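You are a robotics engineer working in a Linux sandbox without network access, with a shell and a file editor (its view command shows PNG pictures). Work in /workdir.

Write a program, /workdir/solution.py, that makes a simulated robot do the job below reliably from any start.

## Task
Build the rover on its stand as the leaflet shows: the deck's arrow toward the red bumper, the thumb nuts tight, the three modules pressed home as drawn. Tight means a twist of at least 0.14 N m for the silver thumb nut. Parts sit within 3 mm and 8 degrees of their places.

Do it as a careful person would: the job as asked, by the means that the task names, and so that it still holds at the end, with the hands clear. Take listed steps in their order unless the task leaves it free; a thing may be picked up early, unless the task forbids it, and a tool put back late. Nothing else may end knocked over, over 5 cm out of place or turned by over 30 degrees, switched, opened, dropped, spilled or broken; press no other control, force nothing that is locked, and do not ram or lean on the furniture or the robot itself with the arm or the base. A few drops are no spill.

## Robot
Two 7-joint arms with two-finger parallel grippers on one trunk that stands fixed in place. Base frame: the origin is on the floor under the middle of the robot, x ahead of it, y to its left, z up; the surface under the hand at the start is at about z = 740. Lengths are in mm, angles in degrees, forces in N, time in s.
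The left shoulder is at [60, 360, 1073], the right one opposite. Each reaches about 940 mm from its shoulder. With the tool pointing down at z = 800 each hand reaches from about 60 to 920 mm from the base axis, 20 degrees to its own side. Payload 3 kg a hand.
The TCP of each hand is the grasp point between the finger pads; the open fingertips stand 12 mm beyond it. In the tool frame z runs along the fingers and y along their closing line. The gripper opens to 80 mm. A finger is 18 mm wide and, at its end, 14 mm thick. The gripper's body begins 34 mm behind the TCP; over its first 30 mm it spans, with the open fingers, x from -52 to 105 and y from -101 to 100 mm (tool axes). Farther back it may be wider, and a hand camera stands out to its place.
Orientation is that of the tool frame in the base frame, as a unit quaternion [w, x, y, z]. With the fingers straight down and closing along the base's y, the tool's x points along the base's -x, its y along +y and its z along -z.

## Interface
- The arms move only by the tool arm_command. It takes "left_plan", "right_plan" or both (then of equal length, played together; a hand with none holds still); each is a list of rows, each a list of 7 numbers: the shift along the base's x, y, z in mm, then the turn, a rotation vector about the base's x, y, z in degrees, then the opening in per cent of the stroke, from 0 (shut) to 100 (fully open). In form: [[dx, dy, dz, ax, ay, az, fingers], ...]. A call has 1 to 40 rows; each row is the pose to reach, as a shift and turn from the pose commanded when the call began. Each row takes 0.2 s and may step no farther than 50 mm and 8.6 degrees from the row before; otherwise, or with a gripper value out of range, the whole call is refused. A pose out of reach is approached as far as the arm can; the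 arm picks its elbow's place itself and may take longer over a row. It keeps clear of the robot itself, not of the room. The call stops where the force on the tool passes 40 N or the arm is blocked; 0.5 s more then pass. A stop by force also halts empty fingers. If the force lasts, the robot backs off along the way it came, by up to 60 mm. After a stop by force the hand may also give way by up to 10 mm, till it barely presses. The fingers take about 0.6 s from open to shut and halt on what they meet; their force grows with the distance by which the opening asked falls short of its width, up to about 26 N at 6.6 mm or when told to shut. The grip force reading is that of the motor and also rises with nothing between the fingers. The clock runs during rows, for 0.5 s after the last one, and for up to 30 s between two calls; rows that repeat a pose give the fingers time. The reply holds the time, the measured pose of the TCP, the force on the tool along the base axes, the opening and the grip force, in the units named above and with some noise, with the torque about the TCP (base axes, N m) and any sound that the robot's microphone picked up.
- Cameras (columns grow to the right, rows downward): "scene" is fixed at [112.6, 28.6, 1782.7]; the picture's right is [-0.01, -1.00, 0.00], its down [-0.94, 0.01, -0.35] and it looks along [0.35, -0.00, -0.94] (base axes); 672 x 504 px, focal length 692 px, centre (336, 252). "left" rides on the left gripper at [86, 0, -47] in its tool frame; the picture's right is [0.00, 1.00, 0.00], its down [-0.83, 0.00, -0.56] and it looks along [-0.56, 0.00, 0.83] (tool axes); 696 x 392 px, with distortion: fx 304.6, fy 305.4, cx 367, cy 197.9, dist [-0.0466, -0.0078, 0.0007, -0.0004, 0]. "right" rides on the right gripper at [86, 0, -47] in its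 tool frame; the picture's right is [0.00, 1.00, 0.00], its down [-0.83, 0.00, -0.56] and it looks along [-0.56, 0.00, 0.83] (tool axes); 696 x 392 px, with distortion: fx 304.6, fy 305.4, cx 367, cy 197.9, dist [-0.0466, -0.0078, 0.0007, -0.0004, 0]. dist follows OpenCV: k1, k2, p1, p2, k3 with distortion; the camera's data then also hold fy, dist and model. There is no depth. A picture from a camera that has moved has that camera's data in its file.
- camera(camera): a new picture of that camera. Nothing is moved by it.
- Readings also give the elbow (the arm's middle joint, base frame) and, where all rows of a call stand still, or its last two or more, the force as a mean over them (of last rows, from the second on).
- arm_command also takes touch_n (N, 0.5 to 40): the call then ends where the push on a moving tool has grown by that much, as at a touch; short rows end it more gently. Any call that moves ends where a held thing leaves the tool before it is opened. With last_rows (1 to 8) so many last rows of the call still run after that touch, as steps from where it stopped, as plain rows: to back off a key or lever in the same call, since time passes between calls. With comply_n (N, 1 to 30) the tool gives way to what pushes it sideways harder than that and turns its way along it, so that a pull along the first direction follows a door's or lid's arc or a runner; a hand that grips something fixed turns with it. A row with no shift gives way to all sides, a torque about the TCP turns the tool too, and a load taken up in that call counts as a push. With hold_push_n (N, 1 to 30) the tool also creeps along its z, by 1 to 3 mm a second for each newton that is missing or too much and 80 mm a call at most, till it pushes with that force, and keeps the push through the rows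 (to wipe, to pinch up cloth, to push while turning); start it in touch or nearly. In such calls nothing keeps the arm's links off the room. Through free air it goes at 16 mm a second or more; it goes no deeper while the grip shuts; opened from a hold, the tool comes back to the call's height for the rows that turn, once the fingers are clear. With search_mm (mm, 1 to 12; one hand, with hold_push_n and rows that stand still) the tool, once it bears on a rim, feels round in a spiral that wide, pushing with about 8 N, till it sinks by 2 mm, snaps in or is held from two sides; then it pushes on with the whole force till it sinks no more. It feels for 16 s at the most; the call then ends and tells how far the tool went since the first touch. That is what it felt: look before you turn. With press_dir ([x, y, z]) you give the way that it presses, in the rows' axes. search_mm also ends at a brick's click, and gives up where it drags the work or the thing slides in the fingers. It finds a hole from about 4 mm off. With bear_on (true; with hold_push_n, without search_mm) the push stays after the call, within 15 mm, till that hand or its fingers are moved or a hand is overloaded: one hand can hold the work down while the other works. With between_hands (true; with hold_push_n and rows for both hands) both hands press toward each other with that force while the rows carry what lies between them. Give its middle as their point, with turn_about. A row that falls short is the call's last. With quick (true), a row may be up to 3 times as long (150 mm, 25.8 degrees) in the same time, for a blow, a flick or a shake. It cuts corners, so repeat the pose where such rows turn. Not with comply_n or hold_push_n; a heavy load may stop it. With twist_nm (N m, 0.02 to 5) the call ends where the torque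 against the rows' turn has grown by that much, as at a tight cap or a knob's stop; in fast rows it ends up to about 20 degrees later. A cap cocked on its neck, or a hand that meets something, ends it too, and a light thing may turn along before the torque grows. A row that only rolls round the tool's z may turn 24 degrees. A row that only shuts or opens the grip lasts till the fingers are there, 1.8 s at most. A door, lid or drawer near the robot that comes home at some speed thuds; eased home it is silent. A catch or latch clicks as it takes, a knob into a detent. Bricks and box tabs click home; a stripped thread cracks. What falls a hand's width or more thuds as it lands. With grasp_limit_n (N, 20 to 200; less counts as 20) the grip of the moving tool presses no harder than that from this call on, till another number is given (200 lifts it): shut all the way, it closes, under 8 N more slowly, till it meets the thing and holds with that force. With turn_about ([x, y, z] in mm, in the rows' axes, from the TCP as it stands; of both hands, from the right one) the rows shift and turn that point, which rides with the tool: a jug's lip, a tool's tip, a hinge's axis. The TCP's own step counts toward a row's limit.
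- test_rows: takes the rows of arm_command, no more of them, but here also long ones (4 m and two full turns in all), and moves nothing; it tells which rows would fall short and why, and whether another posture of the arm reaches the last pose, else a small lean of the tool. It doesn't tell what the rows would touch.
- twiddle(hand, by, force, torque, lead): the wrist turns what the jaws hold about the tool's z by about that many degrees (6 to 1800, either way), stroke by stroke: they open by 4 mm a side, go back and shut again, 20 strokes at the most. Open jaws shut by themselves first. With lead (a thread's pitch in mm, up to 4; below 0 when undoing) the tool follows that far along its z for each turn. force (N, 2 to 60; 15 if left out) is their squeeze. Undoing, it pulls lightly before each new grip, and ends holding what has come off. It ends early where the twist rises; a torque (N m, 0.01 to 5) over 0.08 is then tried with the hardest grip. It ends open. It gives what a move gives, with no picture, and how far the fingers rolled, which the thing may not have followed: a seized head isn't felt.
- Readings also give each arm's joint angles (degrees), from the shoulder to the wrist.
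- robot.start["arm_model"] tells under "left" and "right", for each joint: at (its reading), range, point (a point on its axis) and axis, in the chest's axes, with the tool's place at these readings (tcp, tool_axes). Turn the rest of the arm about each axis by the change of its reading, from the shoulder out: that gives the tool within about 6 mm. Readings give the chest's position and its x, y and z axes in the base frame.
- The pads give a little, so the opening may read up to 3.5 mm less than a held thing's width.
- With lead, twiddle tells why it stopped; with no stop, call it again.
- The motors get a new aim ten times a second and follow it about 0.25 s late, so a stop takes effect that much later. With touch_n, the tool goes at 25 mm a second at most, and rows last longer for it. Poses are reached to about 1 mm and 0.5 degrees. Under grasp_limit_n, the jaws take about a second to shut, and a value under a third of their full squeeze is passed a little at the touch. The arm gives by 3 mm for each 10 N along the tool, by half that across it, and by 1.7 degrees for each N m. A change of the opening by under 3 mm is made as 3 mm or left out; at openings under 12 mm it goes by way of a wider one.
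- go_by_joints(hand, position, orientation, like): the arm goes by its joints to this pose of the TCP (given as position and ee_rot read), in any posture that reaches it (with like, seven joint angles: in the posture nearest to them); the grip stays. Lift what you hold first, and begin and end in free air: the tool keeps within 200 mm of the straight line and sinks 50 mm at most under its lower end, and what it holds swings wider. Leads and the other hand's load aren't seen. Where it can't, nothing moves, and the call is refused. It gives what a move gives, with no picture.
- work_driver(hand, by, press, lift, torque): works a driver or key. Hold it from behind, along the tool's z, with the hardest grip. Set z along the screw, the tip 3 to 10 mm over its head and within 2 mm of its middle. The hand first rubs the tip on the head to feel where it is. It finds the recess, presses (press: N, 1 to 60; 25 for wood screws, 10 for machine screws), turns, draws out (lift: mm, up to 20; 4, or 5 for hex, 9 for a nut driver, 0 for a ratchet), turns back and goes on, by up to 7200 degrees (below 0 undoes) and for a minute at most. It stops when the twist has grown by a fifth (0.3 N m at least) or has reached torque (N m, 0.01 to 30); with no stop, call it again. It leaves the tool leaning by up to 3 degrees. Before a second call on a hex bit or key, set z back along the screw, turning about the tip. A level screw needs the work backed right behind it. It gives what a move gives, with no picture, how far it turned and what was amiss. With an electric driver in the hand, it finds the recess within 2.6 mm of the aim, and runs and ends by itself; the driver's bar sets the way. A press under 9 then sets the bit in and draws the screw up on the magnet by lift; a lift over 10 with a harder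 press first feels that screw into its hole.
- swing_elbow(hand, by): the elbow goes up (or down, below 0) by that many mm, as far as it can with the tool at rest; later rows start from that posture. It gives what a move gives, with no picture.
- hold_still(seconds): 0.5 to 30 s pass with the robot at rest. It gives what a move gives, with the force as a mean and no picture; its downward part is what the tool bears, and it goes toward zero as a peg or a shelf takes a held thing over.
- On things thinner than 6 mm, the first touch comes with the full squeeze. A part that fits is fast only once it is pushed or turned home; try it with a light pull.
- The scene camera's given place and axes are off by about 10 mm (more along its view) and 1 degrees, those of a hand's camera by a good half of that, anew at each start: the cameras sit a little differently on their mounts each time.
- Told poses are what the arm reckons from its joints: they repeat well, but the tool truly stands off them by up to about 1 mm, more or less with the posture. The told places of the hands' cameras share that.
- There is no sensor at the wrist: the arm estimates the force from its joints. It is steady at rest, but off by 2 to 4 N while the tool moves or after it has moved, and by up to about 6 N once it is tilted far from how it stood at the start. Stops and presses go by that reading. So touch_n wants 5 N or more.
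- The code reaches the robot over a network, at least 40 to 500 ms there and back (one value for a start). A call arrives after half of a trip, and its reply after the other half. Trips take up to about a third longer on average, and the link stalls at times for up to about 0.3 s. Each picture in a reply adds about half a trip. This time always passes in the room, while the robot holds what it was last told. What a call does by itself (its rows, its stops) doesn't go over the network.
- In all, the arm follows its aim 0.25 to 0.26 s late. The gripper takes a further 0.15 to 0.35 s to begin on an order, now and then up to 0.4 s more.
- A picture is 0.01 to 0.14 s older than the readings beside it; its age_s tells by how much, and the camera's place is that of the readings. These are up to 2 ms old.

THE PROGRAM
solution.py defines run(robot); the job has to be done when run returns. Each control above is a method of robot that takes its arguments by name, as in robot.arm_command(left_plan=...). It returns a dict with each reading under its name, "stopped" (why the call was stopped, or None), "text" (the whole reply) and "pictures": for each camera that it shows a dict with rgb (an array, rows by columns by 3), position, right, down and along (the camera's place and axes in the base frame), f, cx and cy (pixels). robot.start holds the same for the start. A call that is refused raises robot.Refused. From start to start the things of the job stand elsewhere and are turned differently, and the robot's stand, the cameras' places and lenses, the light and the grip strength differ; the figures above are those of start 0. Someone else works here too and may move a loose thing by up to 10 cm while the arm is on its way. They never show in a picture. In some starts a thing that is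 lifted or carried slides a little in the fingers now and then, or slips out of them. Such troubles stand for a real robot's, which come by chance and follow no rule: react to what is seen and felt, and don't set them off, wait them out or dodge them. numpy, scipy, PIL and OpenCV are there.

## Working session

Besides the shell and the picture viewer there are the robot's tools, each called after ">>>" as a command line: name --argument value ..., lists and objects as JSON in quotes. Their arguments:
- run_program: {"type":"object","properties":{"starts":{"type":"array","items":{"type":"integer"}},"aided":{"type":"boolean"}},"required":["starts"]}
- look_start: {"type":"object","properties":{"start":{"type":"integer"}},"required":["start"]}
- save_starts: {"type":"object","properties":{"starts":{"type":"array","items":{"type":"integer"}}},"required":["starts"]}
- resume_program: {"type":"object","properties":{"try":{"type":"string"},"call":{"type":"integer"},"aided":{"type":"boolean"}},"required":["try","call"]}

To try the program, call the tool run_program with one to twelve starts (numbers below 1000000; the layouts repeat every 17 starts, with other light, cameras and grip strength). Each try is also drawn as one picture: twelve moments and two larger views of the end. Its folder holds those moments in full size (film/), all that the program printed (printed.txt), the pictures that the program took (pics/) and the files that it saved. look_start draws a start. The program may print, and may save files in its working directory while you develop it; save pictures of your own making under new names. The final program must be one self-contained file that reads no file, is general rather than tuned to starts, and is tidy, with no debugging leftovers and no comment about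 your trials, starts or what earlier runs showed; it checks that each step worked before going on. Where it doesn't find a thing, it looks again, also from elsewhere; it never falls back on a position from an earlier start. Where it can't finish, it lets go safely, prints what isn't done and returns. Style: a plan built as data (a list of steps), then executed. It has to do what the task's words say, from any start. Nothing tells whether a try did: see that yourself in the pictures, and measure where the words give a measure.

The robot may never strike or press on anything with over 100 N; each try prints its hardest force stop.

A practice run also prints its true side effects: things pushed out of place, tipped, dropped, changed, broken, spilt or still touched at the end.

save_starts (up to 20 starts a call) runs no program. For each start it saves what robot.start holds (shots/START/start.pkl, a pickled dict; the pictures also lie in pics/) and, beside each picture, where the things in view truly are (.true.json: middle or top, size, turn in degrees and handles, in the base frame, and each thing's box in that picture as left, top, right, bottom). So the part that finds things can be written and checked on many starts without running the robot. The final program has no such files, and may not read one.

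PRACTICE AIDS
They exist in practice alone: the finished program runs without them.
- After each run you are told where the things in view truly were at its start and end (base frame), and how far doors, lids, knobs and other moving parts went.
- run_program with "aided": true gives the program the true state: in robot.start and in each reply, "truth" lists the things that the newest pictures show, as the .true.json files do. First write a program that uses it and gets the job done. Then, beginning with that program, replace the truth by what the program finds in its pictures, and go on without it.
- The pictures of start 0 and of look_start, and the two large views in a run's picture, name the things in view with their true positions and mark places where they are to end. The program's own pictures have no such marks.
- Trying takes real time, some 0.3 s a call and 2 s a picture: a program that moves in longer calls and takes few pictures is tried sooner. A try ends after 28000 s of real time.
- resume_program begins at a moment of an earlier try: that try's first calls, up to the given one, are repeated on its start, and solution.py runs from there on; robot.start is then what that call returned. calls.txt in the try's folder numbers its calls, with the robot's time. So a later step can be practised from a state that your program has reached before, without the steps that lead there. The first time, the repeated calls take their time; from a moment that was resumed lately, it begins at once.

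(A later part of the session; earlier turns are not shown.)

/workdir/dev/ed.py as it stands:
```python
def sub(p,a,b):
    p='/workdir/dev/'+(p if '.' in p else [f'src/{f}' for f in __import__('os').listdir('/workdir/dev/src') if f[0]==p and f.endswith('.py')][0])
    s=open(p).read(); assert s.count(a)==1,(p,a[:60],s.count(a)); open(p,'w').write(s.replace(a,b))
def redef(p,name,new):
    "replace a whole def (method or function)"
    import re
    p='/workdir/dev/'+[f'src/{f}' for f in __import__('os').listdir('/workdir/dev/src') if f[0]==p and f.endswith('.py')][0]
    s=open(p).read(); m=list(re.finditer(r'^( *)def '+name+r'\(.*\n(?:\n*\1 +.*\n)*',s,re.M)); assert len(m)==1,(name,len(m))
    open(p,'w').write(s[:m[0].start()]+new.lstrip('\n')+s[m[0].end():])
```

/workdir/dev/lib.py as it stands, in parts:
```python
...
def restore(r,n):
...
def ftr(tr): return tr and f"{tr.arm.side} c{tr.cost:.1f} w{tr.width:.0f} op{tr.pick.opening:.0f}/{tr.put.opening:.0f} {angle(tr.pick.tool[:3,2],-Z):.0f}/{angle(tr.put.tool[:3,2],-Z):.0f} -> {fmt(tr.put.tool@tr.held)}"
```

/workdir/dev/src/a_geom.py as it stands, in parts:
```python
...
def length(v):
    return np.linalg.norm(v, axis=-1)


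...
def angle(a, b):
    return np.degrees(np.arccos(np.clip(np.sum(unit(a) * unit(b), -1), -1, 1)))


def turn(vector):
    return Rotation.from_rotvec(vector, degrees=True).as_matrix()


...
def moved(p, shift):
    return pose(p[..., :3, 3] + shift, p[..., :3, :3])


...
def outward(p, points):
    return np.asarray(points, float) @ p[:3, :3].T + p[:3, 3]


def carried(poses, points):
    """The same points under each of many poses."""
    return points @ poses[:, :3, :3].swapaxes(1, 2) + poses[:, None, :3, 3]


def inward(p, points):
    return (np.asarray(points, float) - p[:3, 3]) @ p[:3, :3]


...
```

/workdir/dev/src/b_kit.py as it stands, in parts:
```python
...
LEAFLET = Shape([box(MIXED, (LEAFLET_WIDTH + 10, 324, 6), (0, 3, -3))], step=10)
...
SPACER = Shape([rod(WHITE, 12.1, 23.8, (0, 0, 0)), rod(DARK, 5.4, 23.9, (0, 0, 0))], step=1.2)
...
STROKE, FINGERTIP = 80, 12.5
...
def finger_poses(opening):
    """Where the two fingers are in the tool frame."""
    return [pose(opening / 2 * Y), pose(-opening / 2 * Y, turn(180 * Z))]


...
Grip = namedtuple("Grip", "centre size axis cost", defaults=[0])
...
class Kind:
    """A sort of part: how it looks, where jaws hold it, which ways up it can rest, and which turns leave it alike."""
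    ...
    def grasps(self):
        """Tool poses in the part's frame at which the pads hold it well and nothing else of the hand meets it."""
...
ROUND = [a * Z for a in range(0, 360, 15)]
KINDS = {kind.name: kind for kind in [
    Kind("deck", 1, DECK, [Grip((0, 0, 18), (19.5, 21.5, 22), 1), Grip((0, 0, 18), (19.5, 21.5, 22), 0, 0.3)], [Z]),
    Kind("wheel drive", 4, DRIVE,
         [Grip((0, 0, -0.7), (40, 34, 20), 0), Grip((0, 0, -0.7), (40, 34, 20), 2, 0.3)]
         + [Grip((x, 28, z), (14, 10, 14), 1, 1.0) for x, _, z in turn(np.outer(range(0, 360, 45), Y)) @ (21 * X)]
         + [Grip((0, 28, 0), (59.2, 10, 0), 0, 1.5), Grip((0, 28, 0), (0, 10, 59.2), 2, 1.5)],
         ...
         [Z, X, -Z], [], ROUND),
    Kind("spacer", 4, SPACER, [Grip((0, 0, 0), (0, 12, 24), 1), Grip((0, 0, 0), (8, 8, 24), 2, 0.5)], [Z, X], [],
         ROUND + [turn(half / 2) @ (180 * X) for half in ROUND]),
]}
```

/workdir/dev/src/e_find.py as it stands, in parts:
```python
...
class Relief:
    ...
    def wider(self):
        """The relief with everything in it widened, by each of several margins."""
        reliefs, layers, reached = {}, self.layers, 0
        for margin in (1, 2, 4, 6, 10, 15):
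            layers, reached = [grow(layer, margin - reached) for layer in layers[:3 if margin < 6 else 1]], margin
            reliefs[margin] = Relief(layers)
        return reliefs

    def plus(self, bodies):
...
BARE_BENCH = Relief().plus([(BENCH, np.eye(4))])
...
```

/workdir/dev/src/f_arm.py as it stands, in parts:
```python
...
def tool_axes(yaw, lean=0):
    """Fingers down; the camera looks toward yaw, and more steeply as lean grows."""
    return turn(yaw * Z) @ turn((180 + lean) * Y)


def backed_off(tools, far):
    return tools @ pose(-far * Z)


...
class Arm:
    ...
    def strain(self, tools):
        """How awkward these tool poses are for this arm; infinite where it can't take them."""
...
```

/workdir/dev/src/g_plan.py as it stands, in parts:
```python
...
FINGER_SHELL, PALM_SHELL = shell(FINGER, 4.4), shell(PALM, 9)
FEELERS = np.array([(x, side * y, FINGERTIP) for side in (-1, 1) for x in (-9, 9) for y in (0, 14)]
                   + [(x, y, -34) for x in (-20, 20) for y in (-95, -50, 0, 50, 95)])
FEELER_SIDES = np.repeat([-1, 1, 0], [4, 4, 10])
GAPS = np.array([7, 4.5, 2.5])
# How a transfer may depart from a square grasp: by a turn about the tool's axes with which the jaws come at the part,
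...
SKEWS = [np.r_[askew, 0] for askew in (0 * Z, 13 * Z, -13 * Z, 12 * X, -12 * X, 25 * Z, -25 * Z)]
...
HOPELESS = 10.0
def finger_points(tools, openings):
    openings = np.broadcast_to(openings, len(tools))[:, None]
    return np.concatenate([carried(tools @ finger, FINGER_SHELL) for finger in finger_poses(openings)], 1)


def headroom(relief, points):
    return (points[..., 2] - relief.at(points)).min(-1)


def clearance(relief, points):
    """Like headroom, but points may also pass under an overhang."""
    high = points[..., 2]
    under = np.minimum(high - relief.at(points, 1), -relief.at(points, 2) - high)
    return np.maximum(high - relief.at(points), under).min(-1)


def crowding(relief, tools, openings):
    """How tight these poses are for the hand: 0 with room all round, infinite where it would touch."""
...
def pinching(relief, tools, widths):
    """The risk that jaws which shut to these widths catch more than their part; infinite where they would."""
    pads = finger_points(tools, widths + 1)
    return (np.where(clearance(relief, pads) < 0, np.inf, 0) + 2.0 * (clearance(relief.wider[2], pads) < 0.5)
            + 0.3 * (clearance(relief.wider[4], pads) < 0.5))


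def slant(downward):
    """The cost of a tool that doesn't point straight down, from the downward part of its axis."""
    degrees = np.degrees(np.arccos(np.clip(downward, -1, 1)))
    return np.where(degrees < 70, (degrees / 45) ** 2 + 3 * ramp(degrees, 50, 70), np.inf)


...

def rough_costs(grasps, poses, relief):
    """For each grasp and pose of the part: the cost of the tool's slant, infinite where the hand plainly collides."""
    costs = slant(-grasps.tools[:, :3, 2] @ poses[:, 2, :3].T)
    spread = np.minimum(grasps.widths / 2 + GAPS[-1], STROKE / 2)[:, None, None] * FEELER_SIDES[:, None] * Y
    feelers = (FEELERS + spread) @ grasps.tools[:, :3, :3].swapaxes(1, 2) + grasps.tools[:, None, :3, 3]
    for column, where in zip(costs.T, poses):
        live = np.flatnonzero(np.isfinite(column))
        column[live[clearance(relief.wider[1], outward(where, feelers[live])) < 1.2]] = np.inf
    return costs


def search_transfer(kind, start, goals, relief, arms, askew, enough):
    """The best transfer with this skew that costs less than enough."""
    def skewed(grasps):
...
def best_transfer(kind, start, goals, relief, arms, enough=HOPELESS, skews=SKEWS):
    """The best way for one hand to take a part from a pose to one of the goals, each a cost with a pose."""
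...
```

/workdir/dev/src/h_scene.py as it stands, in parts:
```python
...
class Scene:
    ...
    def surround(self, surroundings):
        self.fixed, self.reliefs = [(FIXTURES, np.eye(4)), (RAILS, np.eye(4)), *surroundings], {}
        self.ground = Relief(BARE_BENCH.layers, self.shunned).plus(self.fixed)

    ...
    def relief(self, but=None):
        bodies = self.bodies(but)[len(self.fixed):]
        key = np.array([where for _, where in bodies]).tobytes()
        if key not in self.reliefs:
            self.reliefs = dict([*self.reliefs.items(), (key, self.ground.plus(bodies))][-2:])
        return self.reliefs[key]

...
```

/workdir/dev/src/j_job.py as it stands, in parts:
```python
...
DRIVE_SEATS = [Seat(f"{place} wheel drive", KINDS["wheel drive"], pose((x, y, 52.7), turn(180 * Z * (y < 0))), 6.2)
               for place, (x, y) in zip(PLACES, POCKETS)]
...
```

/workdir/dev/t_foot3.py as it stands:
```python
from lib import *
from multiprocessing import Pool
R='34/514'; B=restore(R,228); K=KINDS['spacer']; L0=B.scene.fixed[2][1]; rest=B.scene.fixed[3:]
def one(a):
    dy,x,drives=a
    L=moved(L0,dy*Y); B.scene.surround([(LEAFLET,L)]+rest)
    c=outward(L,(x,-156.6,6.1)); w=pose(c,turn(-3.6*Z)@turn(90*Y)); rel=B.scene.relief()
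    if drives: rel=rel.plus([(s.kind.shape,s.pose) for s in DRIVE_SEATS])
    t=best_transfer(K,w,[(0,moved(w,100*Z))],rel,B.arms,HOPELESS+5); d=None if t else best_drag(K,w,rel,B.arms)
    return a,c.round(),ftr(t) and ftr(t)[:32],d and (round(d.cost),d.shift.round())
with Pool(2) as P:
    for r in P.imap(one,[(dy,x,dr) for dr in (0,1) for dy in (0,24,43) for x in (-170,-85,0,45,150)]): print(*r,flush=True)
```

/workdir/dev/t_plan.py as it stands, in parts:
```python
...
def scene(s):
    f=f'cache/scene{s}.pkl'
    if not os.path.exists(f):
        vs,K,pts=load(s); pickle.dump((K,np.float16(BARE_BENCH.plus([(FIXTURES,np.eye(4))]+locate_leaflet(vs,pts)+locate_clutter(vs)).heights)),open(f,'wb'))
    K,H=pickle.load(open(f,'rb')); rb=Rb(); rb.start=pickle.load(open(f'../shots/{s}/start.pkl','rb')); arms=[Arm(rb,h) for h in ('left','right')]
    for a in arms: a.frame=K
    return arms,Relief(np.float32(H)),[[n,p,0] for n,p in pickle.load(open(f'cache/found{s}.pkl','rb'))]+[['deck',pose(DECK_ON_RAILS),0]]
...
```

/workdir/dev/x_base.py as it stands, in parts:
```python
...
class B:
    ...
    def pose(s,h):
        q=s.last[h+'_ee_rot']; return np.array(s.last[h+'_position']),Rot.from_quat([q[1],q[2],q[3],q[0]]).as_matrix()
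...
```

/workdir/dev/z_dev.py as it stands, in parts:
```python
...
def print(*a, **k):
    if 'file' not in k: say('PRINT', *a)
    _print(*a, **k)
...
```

```bash
cd /workdir/dev; time python t_foot3.py 2>&1 | tail -32
```

```text
(0, -170, 0) [-176.  138.    6.] None None
(0, -85, 0) [-92. 132.   6.] None None
(0, 0, 0) [ -7. 126.   6.] None None
(0, 45, 0) [ 38. 123.   6.] None None
(0, 150, 0) [143. 116.   6.] None None
(24, -170, 0) [-176.  162.    6.] None None
(24, -85, 0) [-92. 156.   6.] None None
(24, 0, 0) [ -7. 150.   6.] None None
(24, 45, 0) [ 38. 147.   6.] None None
(24, 150, 0) [143. 140.   6.] None None
(43, -170, 0) [-176.  181.    6.] left c5.6 w24 op38/38 15/15 -> ( None
(43, -85, 0) [-92. 175.   6.] None None
(43, 0, 0) [ -7. 169.   6.] None None
(43, 45, 0) [ 38. 166.   6.] None None
(43, 150, 0) [143. 159.   6.] right c10.4 w24 op38/38 45/15 -> None
(0, -170, 1) [-176.  138.    6.] None None
(0, -85, 1) [-92. 132.   6.] None None
(0, 0, 1) [ -7. 126.   6.] None None
(0, 45, 1) [ 38. 123.   6.] None None
(0, 150, 1) [143. 116.   6.] None None
(24, -170, 1) [-176.  162.    6.] None None
(24, -85, 1) [-92. 156.   6.] None None
(24, 0, 1) [ -7. 150.   6.] None None
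(24, 45, 1) [ 38. 147.   6.] None None
(24, 150, 1) [143. 140.   6.] None None
(43, -170, 1) [-176.  181.    6.] left c5.6 w24 op38/38 15/15 -> ( None
(43, -85, 1) [-92. 175.   6.] None None
(43, 0, 1) [ -7. 169.   6.] None None
(43, 45, 1) [ 38. 166.   6.] None None
(43, 150, 1) [143. 159.   6.] None None
real	3m36.295s
user	6m52.333s
sys	0m0.867s
```

```bash
cd /workdir/dev; sed -n 50,212p src/f_arm.py
cat > t_foot4.py <<'E'
from lib import *
from multiprocessing import Pool
R='34/514'; B=restore(R,228); K=KINDS['spacer']; L0=B.scene.fixed[2][1]; rest=B.scene.fixed[3:]
def one(a):
    dy,x,drives=a
    L=moved(L0,dy*Y); B.scene.surround([(LEAFLET,L)]+rest)
    c=outward(L,(x,-156.6,6.1)); w=pose(c,turn(-3.6*Z)@turn(90*Y)); rel=B.scene.relief()
    if drives: rel=rel.plus([(s.kind.shape,s.pose) for s in DRIVE_SEATS])
    par=[(yaw,lean,roll) for yaw in range(0,360,10) for lean in range(-40,46,5) for roll in (-16,-8,0,8,16)]
    axes=np.array([tool_axes(y,l)@turn(r*X) for y,l,r in par])
    res=[]
    body=BARE_BENCH.plus([(K.shape,w)])
    for ox in (-8,0,8):
      for oy in (-12,0,12):
        for along in (-9,0,9):
          tools=pose(c+6*Z+along*w[:3,2],axes)@pose((ox,oy,-FINGERTIP))
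          palm=carried(tools,PALM_SHELL[::3]); ok=headroom(rel.wider[4],palm)>-6
          t=tools[ok]
          if not len(t): continue
          fp=finger_points(t,0); gaps=headroom(body,fp); bare=headroom(BARE_BENCH,fp)
          t=moved(t,-np.outer(gaps+.5,Z)); cr=crowding(rel,t,0)+np.where(bare>gaps+2,0,np.inf)
          res+=[(round(float(cr[k]),1),par[i],ox,oy,along) for k,i in enumerate(np.flatnonzero(ok)) if np.isfinite(cr[k])]
    res.sort()
    return a,c.round(),len(res),sum(r[1][2]==0 for r in res),res[:2],[r for r in res if r[1][2]==0][:1]
with Pool(2) as P:
    for r in P.imap(one,[(dy,x,dr) for dr in (0,1) for dy in (0,24,43) for x in (-170,-85,0,45,150)]): print(*r,flush=True)
E
time python t_foot4.py
```

```text
def tool_pose(readings, side):
    w, x, y, z = readings[side + "_ee_rot"]
    return pose(readings[side + "_position"], Rotation.from_quat([x, y, z, w]).as_matrix())


def tool_axes(yaw, lean=0):
    """Fingers down; the camera looks toward yaw, and more steeply as lean grows."""
    return turn(yaw * Z) @ turn((180 + lean) * Y)


def backed_off(tools, far):
    return tools @ pose(-far * Z)


class Setback(Exception):
    """Something didn't go as planned and has to be tried anew, after a look round the spot if one is given."""

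    def __init__(self, message, spot=None):
        super().__init__(message)
        self.spot = spot


class Arm:
    """One arm with its hand, its camera and what it holds. Its poses are in the frame that it has been given."""

    def __init__(self, robot, side):
        self.robot, self.side, self.outside = robot, side, 1 if side == "left" else -1
        self.linkage = Linkage(robot.start, side)
        self.reply, self.commanded, self.jaws = robot.start, tool_pose(robot.start, side), STROKE
        self.mount = inverse(self.commanded) @ camera_pose(robot.start["pictures"][side])
        self.frame, self.correction = np.eye(4), np.eye(4)
        self.load, self.held, self.barred, self.snapped = None, np.eye(4), [], False

    def reading(self, name):
        return np.array(self.reply[f"{self.side}_{name}"], float)

    @property
    def tool(self):
        return inverse(self.frame) @ tool_pose(self.reply, self.side)

    @property
    def aim(self):
        return inverse(self.frame) @ self.commanded

    def strain(self, tools):
        """How awkward these tool poses are for this arm; infinite where it can't take them."""
        _, wrists, strain = self.linkage.solve(self.frame @ tools)
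        ends = np.array([wrists, (self.frame @ tools)[:, :3, 3]])
        crossing = np.max(-self.outside * ends[..., 1], 0)
        other_arm = length(ends[..., :2] - self.linkage.points[0, :2] * (1, -1)).min(0)
        folded = length(wrists - self.linkage.points[1])
        along, _, high = inward(self.frame, wrists).T
        fine = (crossing < 280) & (high > 165) & (along < WALL - 95) & (other_arm > 235) & (wrists[:, 0] > 120)
        strain = strain + ramp(crossing, 0, 280) ** 2 + ramp(high, 215, 165) + ramp(other_arm, 300, 235)
        strain += ramp(folded, 280, 220) + ramp(wrists[:, 0], 200, 120)
        for mm, degrees in (apart(refused, tools) for refused in self.barred):
            strain += 6 * ramp(mm, 160, 80) * ramp(degrees, 60, 15)
        return np.where(fine, strain, np.inf)

    def play(self, poses, jaws=None, **guards):
        """Takes the tool through poses, with one opening or one for each; tells whether it went all the way."""
        openings = np.broadcast_to(np.clip(self.jaws if jaws is None else jaws, 0, STROKE), len(poses))
        for first in range(0, len(poses), 40):
            part = self.frame @ np.array(poses[first:first + 40])
            rows = np.c_[difference(self.commanded, part), 100 * openings[first:first + 40] / STROKE]
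            self.reply = self.robot.arm_command(**{f"{self.side}_plan": rows.tolist()}, **guards)
            self.commanded, self.jaws = part[-1], rows[-1, 6] * STROKE / 100
            self.snapped |= self.heard("snap")
            short = "out of reach" in self.reply["text"]
            if short:
                self.barred.append(poses[-1])
            if short or self.reply["stopped"]:
                self.commanded = tool_pose(self.reply, self.side)
                return False
        return True

    def slide(self, goal, step=35, **guards):
        """Goes straight to a pose, so many mm a row, and slower at the end."""
        six = difference(self.aim, goal)
        count = int(np.ceil(max(length(six[:3]) / step, length(six[3:]) / 7, 1)))
        shares = np.r_[np.arange(1, count), count - 0.3, count] / count
        return self.play(stepped(self.aim, shares[:, None] * six), **guards)

    def set_jaws(self, opening):
        if abs(opening - self.jaws) > 1:
            self.play([self.aim] * 2, opening)
        return self.reading("opening")

    def grip(self, limit=200):
        self.play([self.aim] * 2, 0, grasp_limit_n=limit)
        return self.reading("opening")

    def heard(self, sound):
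        return any(line.startswith("heard") and sound in line for line in self.reply["text"].splitlines())

    def posture(self, goal):
        joints = self.linkage.solve((self.frame @ goal)[None])[0]
        return np.clip(joints[0], self.linkage.low + 2, self.linkage.high - 2)

    def swing(self, goal, like=None):
        """Goes to a pose by the joints, and ends with the elbow up; tells whether the robot found a way."""
        target, like = self.frame @ goal, self.posture(goal) if like is None else like
        x, y, z, w = Rotation.from_matrix(target[:3, :3]).as_quat().tolist()
        try:
            self.reply = self.robot.go_by_joints(hand=self.side, position=target[:3, 3].tolist(),
                                                 orientation=[w, x, y, z], like=like.tolist())
        except self.robot.Refused:
            return False
        self.commanded = target
        if self.reply["stopped"] or max(apart(self.tool, goal)) > 4:
            self.commanded = tool_pose(self.reply, self.side)
            raise self.stoppage()
        return True

    def stoppage(self):
        why = f" ({self.reply['stopped']})" if self.reply["stopped"] else ""
        return Setback(f"the {self.side} hand didn't get all the way{why}")

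    def cross(self, goal):
        """Swings to a pose, in short hops where the robot finds no long way; a pose that it won't take is barred."""
        if self.swing(goal):
            return True
        postures = np.linspace(self.reading("joint angles"), self.posture(goal), 6)[1:-1]
        for number, (hop, posture) in enumerate(zip(inverse(self.frame) @ self.linkage.forward(postures)[0], postures)):
            if (self.swing(hop, posture) or number < 2 and self.slide(hop, 20)) and self.swing(goal):
                return True
        self.barred.append(goal)
        return False

    def settle(self, goal, within=0.3, **guards):
        """Creeps to a pose till the tool is measured there; the aim then differs by what the joints stick."""
        free = self.slide(goal, 6, **guards)
        for _ in range(4):
            miss = difference(self.tool, goal)
            if not free or length(self.reading("wrist_force")) > 9 or not within < length(miss[:3] * (1, 1, 0.5)) < 3:
                break
            free = self.play([stepped(self.aim, 0.7 * miss)])
        return free and apart(self.tool, goal)[0] < 2

    def sink(self, lowest, lag=2.6):
        """Lowers the tool to a height, or till it lags behind its aim, as it does by 3 mm for each 10 N."""
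        free = self.tool[2, 3] - self.aim[2, 3]
        while self.tool[2, 3] > lowest and self.tool[2, 3] - self.aim[2, 3] < free + lag:
            if not self.slide(moved(self.aim, -np.clip(self.tool[2, 3] - lowest, 1, lag + 0.4) * Z), 3):
                break

    def eyes(self, tools):
        return (tools @ self.mount @ self.correction)[..., :3, 3]

    def viewpoint(self, spot, far, axes):
        """The tool pose, with these axes, from which the camera looks at a spot."""
        camera = self.mount @ self.correction
        return pose(spot - axes @ outward(camera, (0, -0.1 * far, far)), axes)

    def pause(self, seconds):
        self.reply = self.robot.hold_still(seconds=seconds)

    def look(self):
        self.pause(0.5)
        picture = self.robot.camera(camera=self.side)["pictures"][self.side]
        return View(picture, self.mount, self.reading("opening")).placed(self.frame, self.correction)
(0, -170, 0) [-176.  138.    6.] 834 202 [(0.0, (90, -15, -8), 8, -12, -9), (0.0, (90, -15, -8), 8, 0, 9)] [(0.0, (90, -15, 0), 8, -12, 0)]
(0, -85, 0) [-92. 132.   6.] 297 73 [(0.4, (70, -5, -16), 8, -12, -9), (0.4, (80, -10, 0), 8, -12, -9)] [(0.4, (80, -10, 0), 8, -12, -9)]
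(0, 0, 0) [ -7. 126.   6.] 81 17 [(0.4, (80, -10, 0), 8, -12, 9), (0.4, (100, -10, 0), 8, 12, 0)] [(0.4, (80, -10, 0), 8, -12, 9)]
(0, 45, 0) [ 38. 123.   6.] 14 6 [(0.5, (70, -10, -8), 8, 12, -9), (0.5, (70, -10, 0), 8, -12, -9)] [(0.5, (70, -10, 0), 8, -12, -9)]
(0, 150, 0) [143. 116.   6.] 419 103 [(0.0, (90, -15, 0), 8, -12, 9), (0.0, (100, -15, -8), 8, 12, 9)] [(0.0, (90, -15, 0), 8, -12, 9)]
(24, -170, 0) [-176.  162.    6.] 1951 449 [(0.0, (90, -15, -8), 8, -12, -9), (0.0, (90, -15, -8), 8, 0, 9)] [(0.0, (90, -15, 0), 8, -12, 0)]
(24, -85, 0) [-92. 156.   6.] 1450 305 [(0.0, (250, 30, 16), 0, 0, -9), (0.0, (250, 30, 16), 0, 0, 0)] [(0.0, (260, 35, 0), 0, -12, 9)]
(24, 0, 0) [ -7. 150.   6.] 429 117 [(0.1, (250, 30, 16), 0, -12, 9), (0.2, (250, 30, 16), 0, -12, 0)] [(0.3, (270, 30, 0), -8, 0, 9)]
(24, 45, 0) [ 38. 147.   6.] 472 123 [(0.2, (280, 30, -16), 0, 12, -9), (0.3, (250, 30, 0), -8, 0, 0)] [(0.3, (250, 30, 0), -8, 0, 0)]
(24, 150, 0) [143. 140.   6.] 1211 283 [(0.0, (90, -15, 0), 8, -12, 9), (0.0, (100, -15, 0), 8, 0, 0)] [(0.0, (90, -15, 0), 8, -12, 9)]
(43, -170, 0) [-176.  181.    6.] 3621 788 [(0.0, (50, -10, -16), 8, 0, 0), (0.0, (60, -10, -16), 0, -12, -9)] [(0.0, (90, -25, 0), 8, -12, 0)]
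(43, -85, 0) [-92. 175.   6.] 2318 497 [(0.0, (60, -20, -16), 8, 12, -9), (0.0, (60, -20, -16), 8, 12, 0)] [(0.0, (250, 35, 0), -8, -12, 9)]
(43, 0, 0) [ -7. 169.   6.] 1699 361 [(0.0, (250, 30, 16), -8, -12, -9), (0.0, (250, 30, 16), -8, -12, 0)] [(0.0, (250, 35, 0), -8, -12, 9)]
(43, 45, 0) [ 38. 166.   6.] 1402 316 [(0.0, (240, 30, 8), 0, 12, 9), (0.0, (240, 30, 16), 0, 0, 9)] [(0.0, (250, 35, 0), -8, -12, 9)]
(43, 150, 0) [143. 159.   6.] 2320 522 [(0.0, (90, -15, 0), 8, -12, 9), (0.0, (100, -15, 0), 8, 0, 0)] [(0.0, (90, -15, 0), 8, -12, 9)]
(0, -170, 1) [-176.  138.    6.] 409 93 [(0.0, (90, -15, -8), 8, -12, -9), (0.0, (90, -15, -8), 8, 0, 9)] [(0.0, (90, -15, 0), 8, -12, 0)]
(0, -85, 1) [-92. 132.   6.] 5 2 [(1.5, (70, -10, -8), 8, 12, -9), (1.5, (70, -10, 0), 8, 0, -9)] [(1.5, (70, -10, 0), 8, 0, -9)]
(0, 0, 1) [ -7. 126.   6.] 32 10 [(0.5, (90, -10, 0), 8, -12, -9), (0.5, (90, -10, 0), 8, -12, 0)] [(0.5, (90, -10, 0), 8, -12, -9)]
(0, 45, 1) [ 38. 123.   6.] 2 0 [(1.5, (90, -10, 8), 8, 12, -9), (1.5, (90, -10, 16), 8, 0, -9)] []
(0, 150, 1) [143. 116.   6.] 116 15 [(0.3, (80, -10, -8), 8, -12, 0), (0.3, (80, -10, -8), 8, -12, 9)] [(0.4, (80, -10, 0), 8, -12, 9)]
(24, -170, 1) [-176.  162.    6.] 1241 282 [(0.0, (90, -15, -8), 8, -12, -9), (0.0, (90, -15, -8), 8, 0, 9)] [(0.0, (90, -15, 0), 8, -12, 0)]
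(24, -85, 1) [-92. 156.   6.] 59 14 [(0.5, (60, -15, -8), 8, 0, -9), (1.0, (60, -15, -16), 8, 12, -9)] [(1.5, (250, 30, 0), -8, -12, 9)]
(24, 0, 1) [ -7. 150.   6.] 131 40 [(0.4, (100, -10, 0), 8, 12, 0), (0.5, (80, -10, 0), 8, -12, 9)] [(0.4, (100, -10, 0), 8, 12, 0)]
(24, 45, 1) [ 38. 147.   6.] 58 16 [(0.5, (70, -10, 0), 8, -12, -9), (0.5, (70, -5, -16), 8, 12, -9)] [(0.5, (70, -10, 0), 8, -12, -9)]
(24, 150, 1) [143. 140.   6.] 286 51 [(0.0, (90, -15, 0), 8, -12, 9), (0.1, (100, -10, 16), 8, -12, 9)] [(0.0, (90, -15, 0), 8, -12, 9)]
(43, -170, 1) [-176.  181.    6.] 3152 705 [(0.0, (60, -10, -16), 0, -12, -9), (0.0, (70, -15, -16), 0, -12, -9)] [(0.0, (90, -25, 0), 8, -12, 0)]
(43, -85, 1) [-92. 175.   6.] 480 104 [(0.0, (60, -20, -16), 8, 12, -9), (0.2, (260, 35, -16), -8, 0, 0)] [(0.3, (250, 30, 0), -8, 0, 0)]
(43, 0, 1) [ -7. 169.   6.] 737 169 [(0.0, (260, 35, 16), 0, -12, -9), (0.0, (260, 35, 16), 0, -12, 0)] [(0.0, (270, 35, 0), -8, 0, 0)]
(43, 45, 1) [ 38. 166.   6.] 484 97 [(0.0, (270, 35, -16), 0, 0, 0), (0.0, (270, 35, -16), 0, 0, 9)] [(0.2, (260, 30, 0), -8, 0, 0)]
(43, 150, 1) [143. 159.   6.] 722 135 [(0.0, (90, -15, 0), 8, -12, 9), (0.0, (100, -15, 0), 8, 0, 0)] [(0.0, (90, -15, 0), 8, -12, 9)]
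real	0m31.800s
user	0m58.244s
sys	0m2.354s
```

```bash
cd /workdir/dev; cat > t_foot5.py <<'E'
from lib import *
from multiprocessing import Pool
R='34/514'; B=restore(R,228); K=KINDS['spacer']; L0=B.scene.fixed[2][1]; rest=B.scene.fixed[3:]
G=K.grasps; print(len(G.costs), len(np.unique(G.families)), np.unique(G.widths,return_counts=True))
def one(a):
    dy,x,drives=a
    L=moved(L0,dy*Y); B.scene.surround([(LEAFLET,L)]+rest)
    c=outward(L,(x,-156.6,6.1)); w=pose(c,turn(-3.6*Z)@turn(90*Y)); rel=B.scene.relief()
    if drives: rel=rel.plus([(s.kind.shape,s.pose) for s in DRIVE_SEATS])
    res=[]
    par=[(yaw,lean) for yaw in (90,270) for lean in np.arange(-30,46,2.5)]
    for skew in (0,13,-13,25,-25):
      axes=np.array([tool_axes(y-3.6+skew,l) for y,l in par])
      for ox in np.arange(-13,13.1,1.):
        for high in (1.5,3,4.5,6):
          t=pose(c,axes)@pose((ox,0,-FINGERTIP)); t=moved(t,np.outer(high-headroom(BARE_BENCH,finger_points(t,30)),Z))
          ok=headroom(rel.wider[4],carried(t,PALM_SHELL[::3]))>2
          if not ok.any(): continue
          cr=crowding(rel,t[ok],32)
          for k,i in enumerate(np.flatnonzero(ok)):
              m=inward(t[i],c); # overlap of pad with disc
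              over=6-length(np.maximum([abs(m[0])-9,m[2]-FINGERTIP],0))
              if np.isfinite(cr[k]) and over>2: res.append((round(float(over),1),round(float(cr[k]),1),par[i][0],float(par[i][1]),skew,float(ox),high))
    res.sort(key=lambda r:r[1]-r[0])
    return a,c.round(),len(res),res[:2]
with Pool(2) as P:
    for r in P.imap(one,[(dy,x,dr) for dr in (0,1) for dy in (0,24,43) for x in (-170,-85,0,45,150)]): print(*r,flush=True)
E
time python t_foot5.py
```

```text
12624 96 (array([12., 24.]), array([4496, 8128]))
(0, -170, 0) [-176.  138.    6.] 114 [(5.1, 1.3, 270, 30.0, 0, -2.0, 1.5), (4.3, 0.8, 270, 30.0, 0, -4.0, 1.5)]
(0, -85, 0) [-92. 132.   6.] 39 [(5.9, 1.5, 90, -7.5, 0, 9.0, 3), (4.7, 0.5, 90, -7.5, 0, 10.0, 4.5)]
(0, 0, 0) [ -7. 126.   6.] 6 [(3.8, 2.0, 90, -7.5, 13, 11.0, 4.5), (2.2, 0.5, 90, -7.5, 13, 12.0, 6)]
(0, 45, 0) [ 38. 123.   6.] 8 [(3.8, 2.0, 90, -7.5, -13, 11.0, 4.5), (3.4, 2.1, 90, -7.5, -13, 10.0, 6)]
(0, 150, 0) [143. 116.   6.] 79 [(5.9, 1.5, 90, -7.5, 0, 9.0, 3), (5.3, 1.5, 90, -7.5, 0, 8.0, 4.5)]
(24, -170, 0) [-176.  162.    6.] 202 [(5.0, 0.8, 270, 35.0, 0, -1.0, 1.5), (5.2, 1.0, 270, 37.5, 0, 0.0, 1.5)]
(24, -85, 0) [-92. 156.   6.] 228 [(5.8, 1.3, 270, 42.5, 0, 2.0, 1.5), (5.9, 1.5, 90, -7.5, 0, 9.0, 3)]
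(24, 0, 0) [ -7. 150.   6.] 41 [(4.3, 1.0, 270, 30.0, 0, -1.0, 3), (5.1, 2.3, 270, 30.0, 0, -2.0, 1.5)]
(24, 45, 0) [ 38. 147.   6.] 28 [(3.8, 1.8, 270, 27.5, 0, -6.0, 1.5), (2.9, 1.0, 90, -7.5, -13, 12.0, 4.5)]
(24, 150, 0) [143. 140.   6.] 155 [(5.9, 1.5, 90, -7.5, 0, 9.0, 3), (5.1, 1.3, 270, 30.0, 0, -2.0, 1.5)]
(43, -170, 0) [-176.  181.    6.] 468 [(6.0, 0.5, 90, -10.0, 0, 8.0, 3), (5.9, 0.5, 90, -10.0, 0, 9.0, 3)]
(43, -85, 0) [-92. 175.   6.] 282 [(5.5, 0.8, 270, 40.0, 0, 1.0, 1.5), (5.8, 1.1, 270, 42.5, 0, 2.0, 1.5)]
(43, 0, 0) [ -7. 169.   6.] 231 [(5.2, 0.8, 270, 37.5, 0, 0.0, 1.5), (5.9, 1.5, 90, -7.5, 0, 9.0, 3)]
(43, 45, 0) [ 38. 166.   6.] 181 [(5.5, 1.3, 270, 40.0, 0, 1.0, 1.5), (5.3, 1.1, 270, 32.5, 0, -1.0, 1.5)]
(43, 150, 0) [143. 159.   6.] 287 [(5.8, 1.1, 270, 42.5, 0, 2.0, 1.5), (5.6, 0.9, 270, 45.0, 0, 4.0, 3)]
(0, -170, 1) [-176.  138.    6.] 44 [(3.8, 0.8, 90, -12.5, 13, 11.0, 3), (3.5, 0.7, 90, -15.0, 13, 11.0, 3)]
(0, -85, 1) [-92. 132.   6.] 0 []
(0, 0, 1) [ -7. 126.   6.] 0 []
(0, 45, 1) [ 38. 123.   6.] 0 []
(0, 150, 1) [143. 116.   6.] 31 [(5.9, 1.5, 90, -7.5, 0, 9.0, 3), (5.3, 1.5, 90, -7.5, 0, 8.0, 4.5)]
(24, -170, 1) [-176.  162.    6.] 134 [(5.3, 1.1, 270, 32.5, 0, -1.0, 1.5), (5.1, 1.3, 270, 30.0, 0, -2.0, 1.5)]
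(24, -85, 1) [-92. 156.   6.] 0 []
(24, 0, 1) [ -7. 150.   6.] 26 [(4.3, 1.0, 270, 30.0, 0, -1.0, 3), (5.1, 2.3, 270, 30.0, 0, -2.0, 1.5)]
(24, 45, 1) [ 38. 147.   6.] 16 [(3.8, 1.8, 270, 27.5, 0, -6.0, 1.5), (2.9, 1.0, 90, -7.5, -13, 12.0, 4.5)]
(24, 150, 1) [143. 140.   6.] 49 [(5.1, 2.3, 270, 30.0, 0, -2.0, 1.5), (3.4, 1.0, 270, 30.0, 0, 0.0, 4.5)]
(43, -170, 1) [-176.  181.    6.] 463 [(6.0, 0.5, 90, -10.0, 0, 8.0, 3), (5.9, 0.5, 90, -10.0, 0, 9.0, 3)]
(43, -85, 1) [-92. 175.   6.] 17 [(4.3, 2.0, 270, 30.0, 0, -1.0, 3), (5.6, 3.5, 270, 30.0, 0, -1.0, 1.5)]
(43, 0, 1) [ -7. 169.   6.] 175 [(5.9, 1.5, 90, -7.5, 0, 9.0, 3), (5.3, 1.1, 270, 32.5, 0, -1.0, 1.5)]
(43, 45, 1) [ 38. 166.   6.] 58 [(5.1, 1.3, 270, 30.0, 0, -2.0, 1.5), (4.3, 0.8, 270, 30.0, 0, -4.0, 1.5)]
(43, 150, 1) [143. 159.   6.] 80 [(5.1, 1.3, 270, 30.0, 0, -2.0, 1.5), (4.3, 0.8, 270, 30.0, 0, -4.0, 1.5)]
real	0m25.801s
user	0m48.254s
sys	0m0.501s
```

```bash
cd /workdir/dev; cat ed.py; cat > /tmp/e.py <<'E'
from ed import *
sub('g_plan.py','''FEELERS = np.array([(x, side * y, FINGERTIP) for side in (-1, 1) for x in (-9, 9) for y in (0, 14)]
                   + [(x, y, -34) for x in (-20, 20) for y in (-95, -50, 0, 50, 95)])
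FEELER_SIDES = np.repeat([-1, 1, 0], [4, 4, 10])
''','''FINGER_CORNERS = np.array([(x, y, FINGERTIP) for x in (-9, 9) for y in (0, 14)])
PALM_CORNERS = np.array([(x, y, -34) for x in (-20, 20) for y in (-101, -50, 0, 50, 101)] + [(-60, 0, -106)]
                        + [(x, y, z) for x, half, z in ((-53, 15, -44), (70, 22, -49), (107, 22, -49))
                           for y in (-half, half)])
''')
redef('g_plan.py','''def rough_costs(grasps, poses, relief):
    """For each grasp and pose of the part: the cost of the tool's slant, infinite where the hand plainly collides."""
    costs = slant(-grasps.tools[:, :3, 2] @ poses[:, 2, :3].T)
    fingers = finger_poses(np.minimum(grasps.widths + 2 * GAPS[-1], STROKE)[:, None])
    tips = np.concatenate([carried(grasps.tools @ finger, FINGER_CORNERS) for finger in fingers], 1)
    palm = carried(grasps.tools, PALM_CORNERS)
    for column, where in zip(costs.T, poses):
        live = np.flatnonzero(np.isfinite(column))
        column[live[clearance(relief.wider[1], outward(where, tips[live])) < 1.2]] = np.inf
        live = np.flatnonzero(np.isfinite(column))
        column[live[headroom(relief.wider[4], outward(where, palm[live])) < 2]] = np.inf
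    return costs
''')
sub('b_kit.py','''    Kind("spacer", 4, SPACER, [Grip((0, 0, 0), (0, 12, 24), 1), Grip((0, 0, 0), (8, 8, 24), 2, 0.5)], [Z, X], [],
         ROUND + [turn(half / 2) @ (180 * X) for half in ROUND]),''','''    Kind("spacer", 4, SPACER,
         [Grip((0, 0, 0), (0, 12, 24), 1), Grip((0, 0, 0), (8, 8, 24), 2, 0.5), Grip((3.5, 0, 0), (4, 4, 24), 2, 4)],
         [Z, X], [], ROUND + [turn(half / 2) @ (180 * X) for half in ROUND]),''')
E
cp /tmp/e.py e_tmp.py; python e_tmp.py; rm e_tmp.py; diff <(cat src_032/*.py) <(cat src/*.py) | head -80
```

```text
def sub(p,a,b):
    p='/workdir/dev/'+(p if '.' in p else [f'src/{f}' for f in __import__('os').listdir('/workdir/dev/src') if f[0]==p and f.endswith('.py')][0])
    s=open(p).read(); assert s.count(a)==1,(p,a[:60],s.count(a)); open(p,'w').write(s.replace(a,b))
def redef(p,name,new):
    "replace a whole def (method or function)"
    import re
    p='/workdir/dev/'+[f'src/{f}' for f in __import__('os').listdir('/workdir/dev/src') if f[0]==p and f.endswith('.py')][0]
    s=open(p).read(); m=list(re.finditer(r'^( *)def '+name+r'\(.*\n(?:\n*\1 +.*\n)*',s,re.M)); assert len(m)==1,(name,len(m))
    open(p,'w').write(s[:m[0].start()]+new.lstrip('\n')+s[m[0].end():])
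285c285
< LEAFLET = Shape([box(MIXED, (LEAFLET_WIDTH + 10, 330, 6), (0, 0, 0))], step=10)
---
> LEAFLET = Shape([box(MIXED, (LEAFLET_WIDTH + 10, 324, 6), (0, 3, -3))], step=10)
987c987
<     for yaw, slope in itertools.product(range(-20, 21), range(35, 76, 5)):
---
>     for yaw, slope in itertools.product(np.arange(-20, 20.1, 0.25), range(35, 76, 5)):
991,994c991,994
<         flat = local[abs(local[:, 2] - level) < 2.5]
<         if len(flat) > most:
<             middle = np.percentile(flat[:, 0], (2, 98)).mean(), 160 - level / np.tan(np.radians(slope)), level
<             most, board = len(flat), pose(axes @ middle, axes)
---
>         flat = ramp(abs(local[:, 2] - level), 2.5, 0.5)
>         if flat.sum() > most:
>             middle = np.percentile(local[flat > 0, 0], (2, 98)).mean(), 160 - level / np.tan(np.radians(slope)), level
>             most, board = flat.sum(), pose(axes @ middle, axes)Traceback (most recent call last):
  File "/workdir/dev/e_tmp.py", line 2, in <module>
    sub('g_plan.py','''FEELERS = np.array([(x, side * y, FINGERTIP) for side in (-1, 1) for x in (-9, 9) for y in (0, 14)]
    ~~~^^^^^^^^^^^^^^^^^^^^^^^^^^^^^^^^^^^^^^^^^^^^^^^^^^^^^^^^^^^^^^^^^^^^^^^^^^^^^^^^^^^^^^^^^^^^^^^^^^^^^^^^^^^^^^^^^^^
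                       + [(x, y, -34) for x in (-20, 20) for y in (-95, -50, 0, 50, 95)])
                       ^^^^^^^^^^^^^^^^^^^^^^^^^^^^^^^^^^^^^^^^^^^^^^^^^^^^^^^^^^^^^^^^^^
    ...<4 lines>...
                               for y in (-half, half)])
                               ^^^^^^^^^^^^^^^^^^^^^^^^
    ''')
    ^^^^
  File "/workdir/dev/ed.py", line 3, in sub
    s=open(p).read(); assert s.count(a)==1,(p,a[:60],s.count(a)); open(p,'w').write(s.replace(a,b))
      ~~~~^^^
FileNotFoundError: [Errno 2] No such file or directory: '/workdir/dev/g_plan.py'
```

```bash
cd /workdir/dev; sed -i "s/sub('g_plan.py'/sub('g'/; s/redef('g_plan.py',/redef('g','rough_costs',/; s/sub('b_kit.py'/sub('b'/" /tmp/e.py; cp /tmp/e.py e_tmp.py; python e_tmp.py; rm e_tmp.py; diff <(cat src_032/*.py) <(cat src/*.py) | grep -c '^[<>]'; grep -n FEELER src/*.py
cat > t_foot6.py <<'E'
from lib import *
from multiprocessing import Pool
R='34/514'; B=restore(R,228); K=KINDS['spacer']; L0=B.scene.fixed[2][1]; rest=B.scene.fixed[3:]
print(len(K.grasps.costs))
def one(a):
    dy,x,drives=a
    L=moved(L0,dy*Y); B.scene.surround([(LEAFLET,L)]+rest)
    c=outward(L,(x,-156.6,6.1)); w=pose(c,turn(-3.6*Z)@turn(90*Y)); rel=B.scene.relief()
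    if drives: rel=rel.plus([(s.kind.shape,s.pose) for s in DRIVE_SEATS])
    t0=time.time()
    t=best_transfer(K,w,[(0,moved(w,100*Z))],rel,B.arms,HOPELESS+5)
    return a,c.round(),ftr(t) and ftr(t)[:32],t and t.held[:3,3].round(1),round(time.time()-t0,1)
with Pool(2) as P:
    for r in P.imap(one,[(dy,x,dr) for dr in (0,1) for dy in (0,24,43) for x in (-170,-85,0,45,150)]): print(*r,flush=True)
E
time python t_foot6.py
```

```text
33
20448
(0, -170, 0) [-176.  138.    6.] None None 1.9
(0, -85, 0) [-92. 132.   6.] left c6.6 w24 op38/38 8/22 -> (- [-7.3  0.  13. ] 2.0
(0, 0, 0) [ -7. 126.   6.] None None 1.9
(0, 45, 0) [ 38. 123.   6.] None None 1.8
(0, 150, 0) [143. 116.   6.] left c6.6 w24 op38/38 7/22 -> (1 [-8.1  0.  12.6] 1.9
(24, -170, 0) [-176.  162.    6.] None None 1.9
(24, -85, 0) [-92. 156.   6.] left c7.2 w24 op38/38 7/22 -> (- [-8.8  0.  13. ] 2.0
(24, 0, 0) [ -7. 150.   6.] right c7.7 w24 op38/38 30/15 ->  [-0.6  0.  14.2] 1.9
(24, 45, 0) [ 38. 147.   6.] left c12.2 w24 op34/38 7/22 -> ( [-10.3   0.   11.9] 1.7
(24, 150, 0) [143. 140.   6.] left c6.9 w24 op38/38 7/23 -> (1 [-9.2  0.  11.1] 1.9
(43, -170, 0) [-176.  181.    6.] left c5.5 w24 op38/38 15/15 -> ( [-4.5  0.  11.8] 2.0
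(43, -85, 0) [-92. 175.   6.] left c7.1 w24 op38/38 7/22 -> (- [-8.1  0.  13.6] 2.2
(43, 0, 0) [ -7. 169.   6.] left c6.8 w24 op38/38 7/22 -> (- [-8.1  0.  12.6] 1.9
(43, 45, 0) [ 38. 166.   6.] right c11.3 w24 op38/38 30/15 -> [ 0.   0.  13.3] 2.0
(43, 150, 0) [143. 159.   6.] left c7.1 w24 op38/38 7/22 -> (1 [-9.6  0.  11.5] 2.2
(0, -170, 1) [-176.  138.    6.] None None 1.9
(0, -85, 1) [-92. 132.   6.] None None 1.6
(0, 0, 1) [ -7. 126.   6.] None None 1.8
(0, 45, 1) [ 38. 123.   6.] None None 1.7
(0, 150, 1) [143. 116.   6.] left c6.7 w24 op38/38 7/22 -> (1 [-8.1  0.  12.6] 1.8
(24, -170, 1) [-176.  162.    6.] None None 1.7
(24, -85, 1) [-92. 156.   6.] None None 1.7
(24, 0, 1) [ -7. 150.   6.] right c8.3 w24 op38/38 30/15 ->  [-0.6  0.  14.2] 1.9
(24, 45, 1) [ 38. 147.   6.] left c12.2 w24 op34/38 7/22 -> ( [-10.3   0.   11.9] 1.9
(24, 150, 1) [143. 140.   6.] left c9.4 w24 op38/38 30/15 -> ( [-0.6  0.  14.2] 1.9
(43, -170, 1) [-176.  181.    6.] left c5.5 w24 op38/38 15/15 -> ( [-4.5  0.  11.8] 2.0
(43, -85, 1) [-92. 175.   6.] right c9.3 w24 op38/38 30/15 ->  [ 0.9  0.  13.2] 2.0
(43, 0, 1) [ -7. 169.   6.] left c6.8 w24 op38/38 7/22 -> (- [-8.1  0.  12.6] 1.9
(43, 45, 1) [ 38. 166.   6.] right c8.8 w24 op29/38 30/15 ->  [ 0.9  0.  13.2] 1.9
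(43, 150, 1) [143. 159.   6.] left c7.4 w24 op38/38 30/15 -> ( [ 1.5  0.  13.3] 1.8
real	0m32.101s
user	1m1.469s
sys	0m0.822s
```

```bash
cd /workdir/dev; cat > t_foot7.py <<'E'
from lib import *
R='34/514'; B=restore(R,228); K=KINDS['spacer']; L0=B.scene.fixed[2][1]; rest=B.scene.fixed[3:]
print([(s.low,s.high,p[:3,3]) for s,p in rest], L0)
for dy,x,drives in [(24,-170,0),(0,-170,0),(0,0,0),(0,45,0)]:
    L=moved(L0,dy*Y); B.scene.surround([(LEAFLET,L)]+rest)
    c=outward(L,(x,-156.6,6.1)); w=pose(c,turn(-3.6*Z)@turn(90*Y)); rel=B.scene.relief()
    G=K.grasps; starts=w@K.alike
    for askew in SKEWS[:3]:
        g=G._replace(tools=G.tools@pose(axes=turn(askew[:3])),widths=G.widths+18*np.tan(np.radians(abs(askew[2]))))
        r=rough_costs(g,starts,rel); i,j=np.nonzero(np.isfinite(r)); T=starts[j]@g.tools[i]
        if not len(T): print(dy,x,askew,'none'); continue
        cr=crowding(rel,T,g.widths[i]+5); ok=np.isfinite(cr); T=T[ok]; i=i[ok]
        if not len(T): print(dy,x,askew,len(cr),'crowded'); continue
        p=pinching(rel,T,G.widths[i]); bk=sum(crowding(rel,backed_off(T,b),g.widths[i]+5) for b in (12,28,50))
        st=[np.isfinite(np.maximum(a.strain(T),a.strain(moved(backed_off(T,50),60*Z)))) for a in B.arms]
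        print(dy,x,askew,len(cr),ok.sum(),'pinch',np.isfinite(p).sum(),'back',np.isfinite(bk).sum(),'strain',[s.sum() for s in st],'all',(np.isfinite(p+bk)&(st[0]|st[1])).sum(),np.unique(angle(T[:,:3,2],-Z).round()))
E
time python t_foot7.py
```

```text
[(array([400.,  37., -10.]), array([660., 377.,  40.]), array([0., 0., 0.]))] [[  1.     0.03  -0.06  -1.07]
 [ -0.07   0.5   -0.86 209.67]
 [  0.     0.87   0.5  138.56]
 [  0.     0.     0.     1.  ]]
24 -170 [0. 0. 0. 0.] 256 67 pinch 67 back 64 strain [np.int64(0), np.int64(0)] all 0 [30. 37. 38. 45.]
24 -170 [ 0.  0. 13.  0.] 1 crowded
24 -170 [ -0.  -0. -13.   0.] 2 crowded
0 -170 [0. 0. 0. 0.] 316 27 pinch 27 back 27 strain [np.int64(0), np.int64(10)] all 10 [30. 37.]
0 -170 [ 0.  0. 13.  0.] 3 crowded
0 -170 [ -0.  -0. -13.   0.] none
0 0 [0. 0. 0. 0.] 99 crowded
0 0 [ 0.  0. 13.  0.] 2 crowded
0 0 [ -0.  -0. -13.   0.] none
0 45 [0. 0. 0. 0.] 26 crowded
0 45 [ 0.  0. 13.  0.] none
0 45 [ -0.  -0. -13.   0.] none
real	0m4.578s
user	0m4.416s
sys	0m0.148s
```

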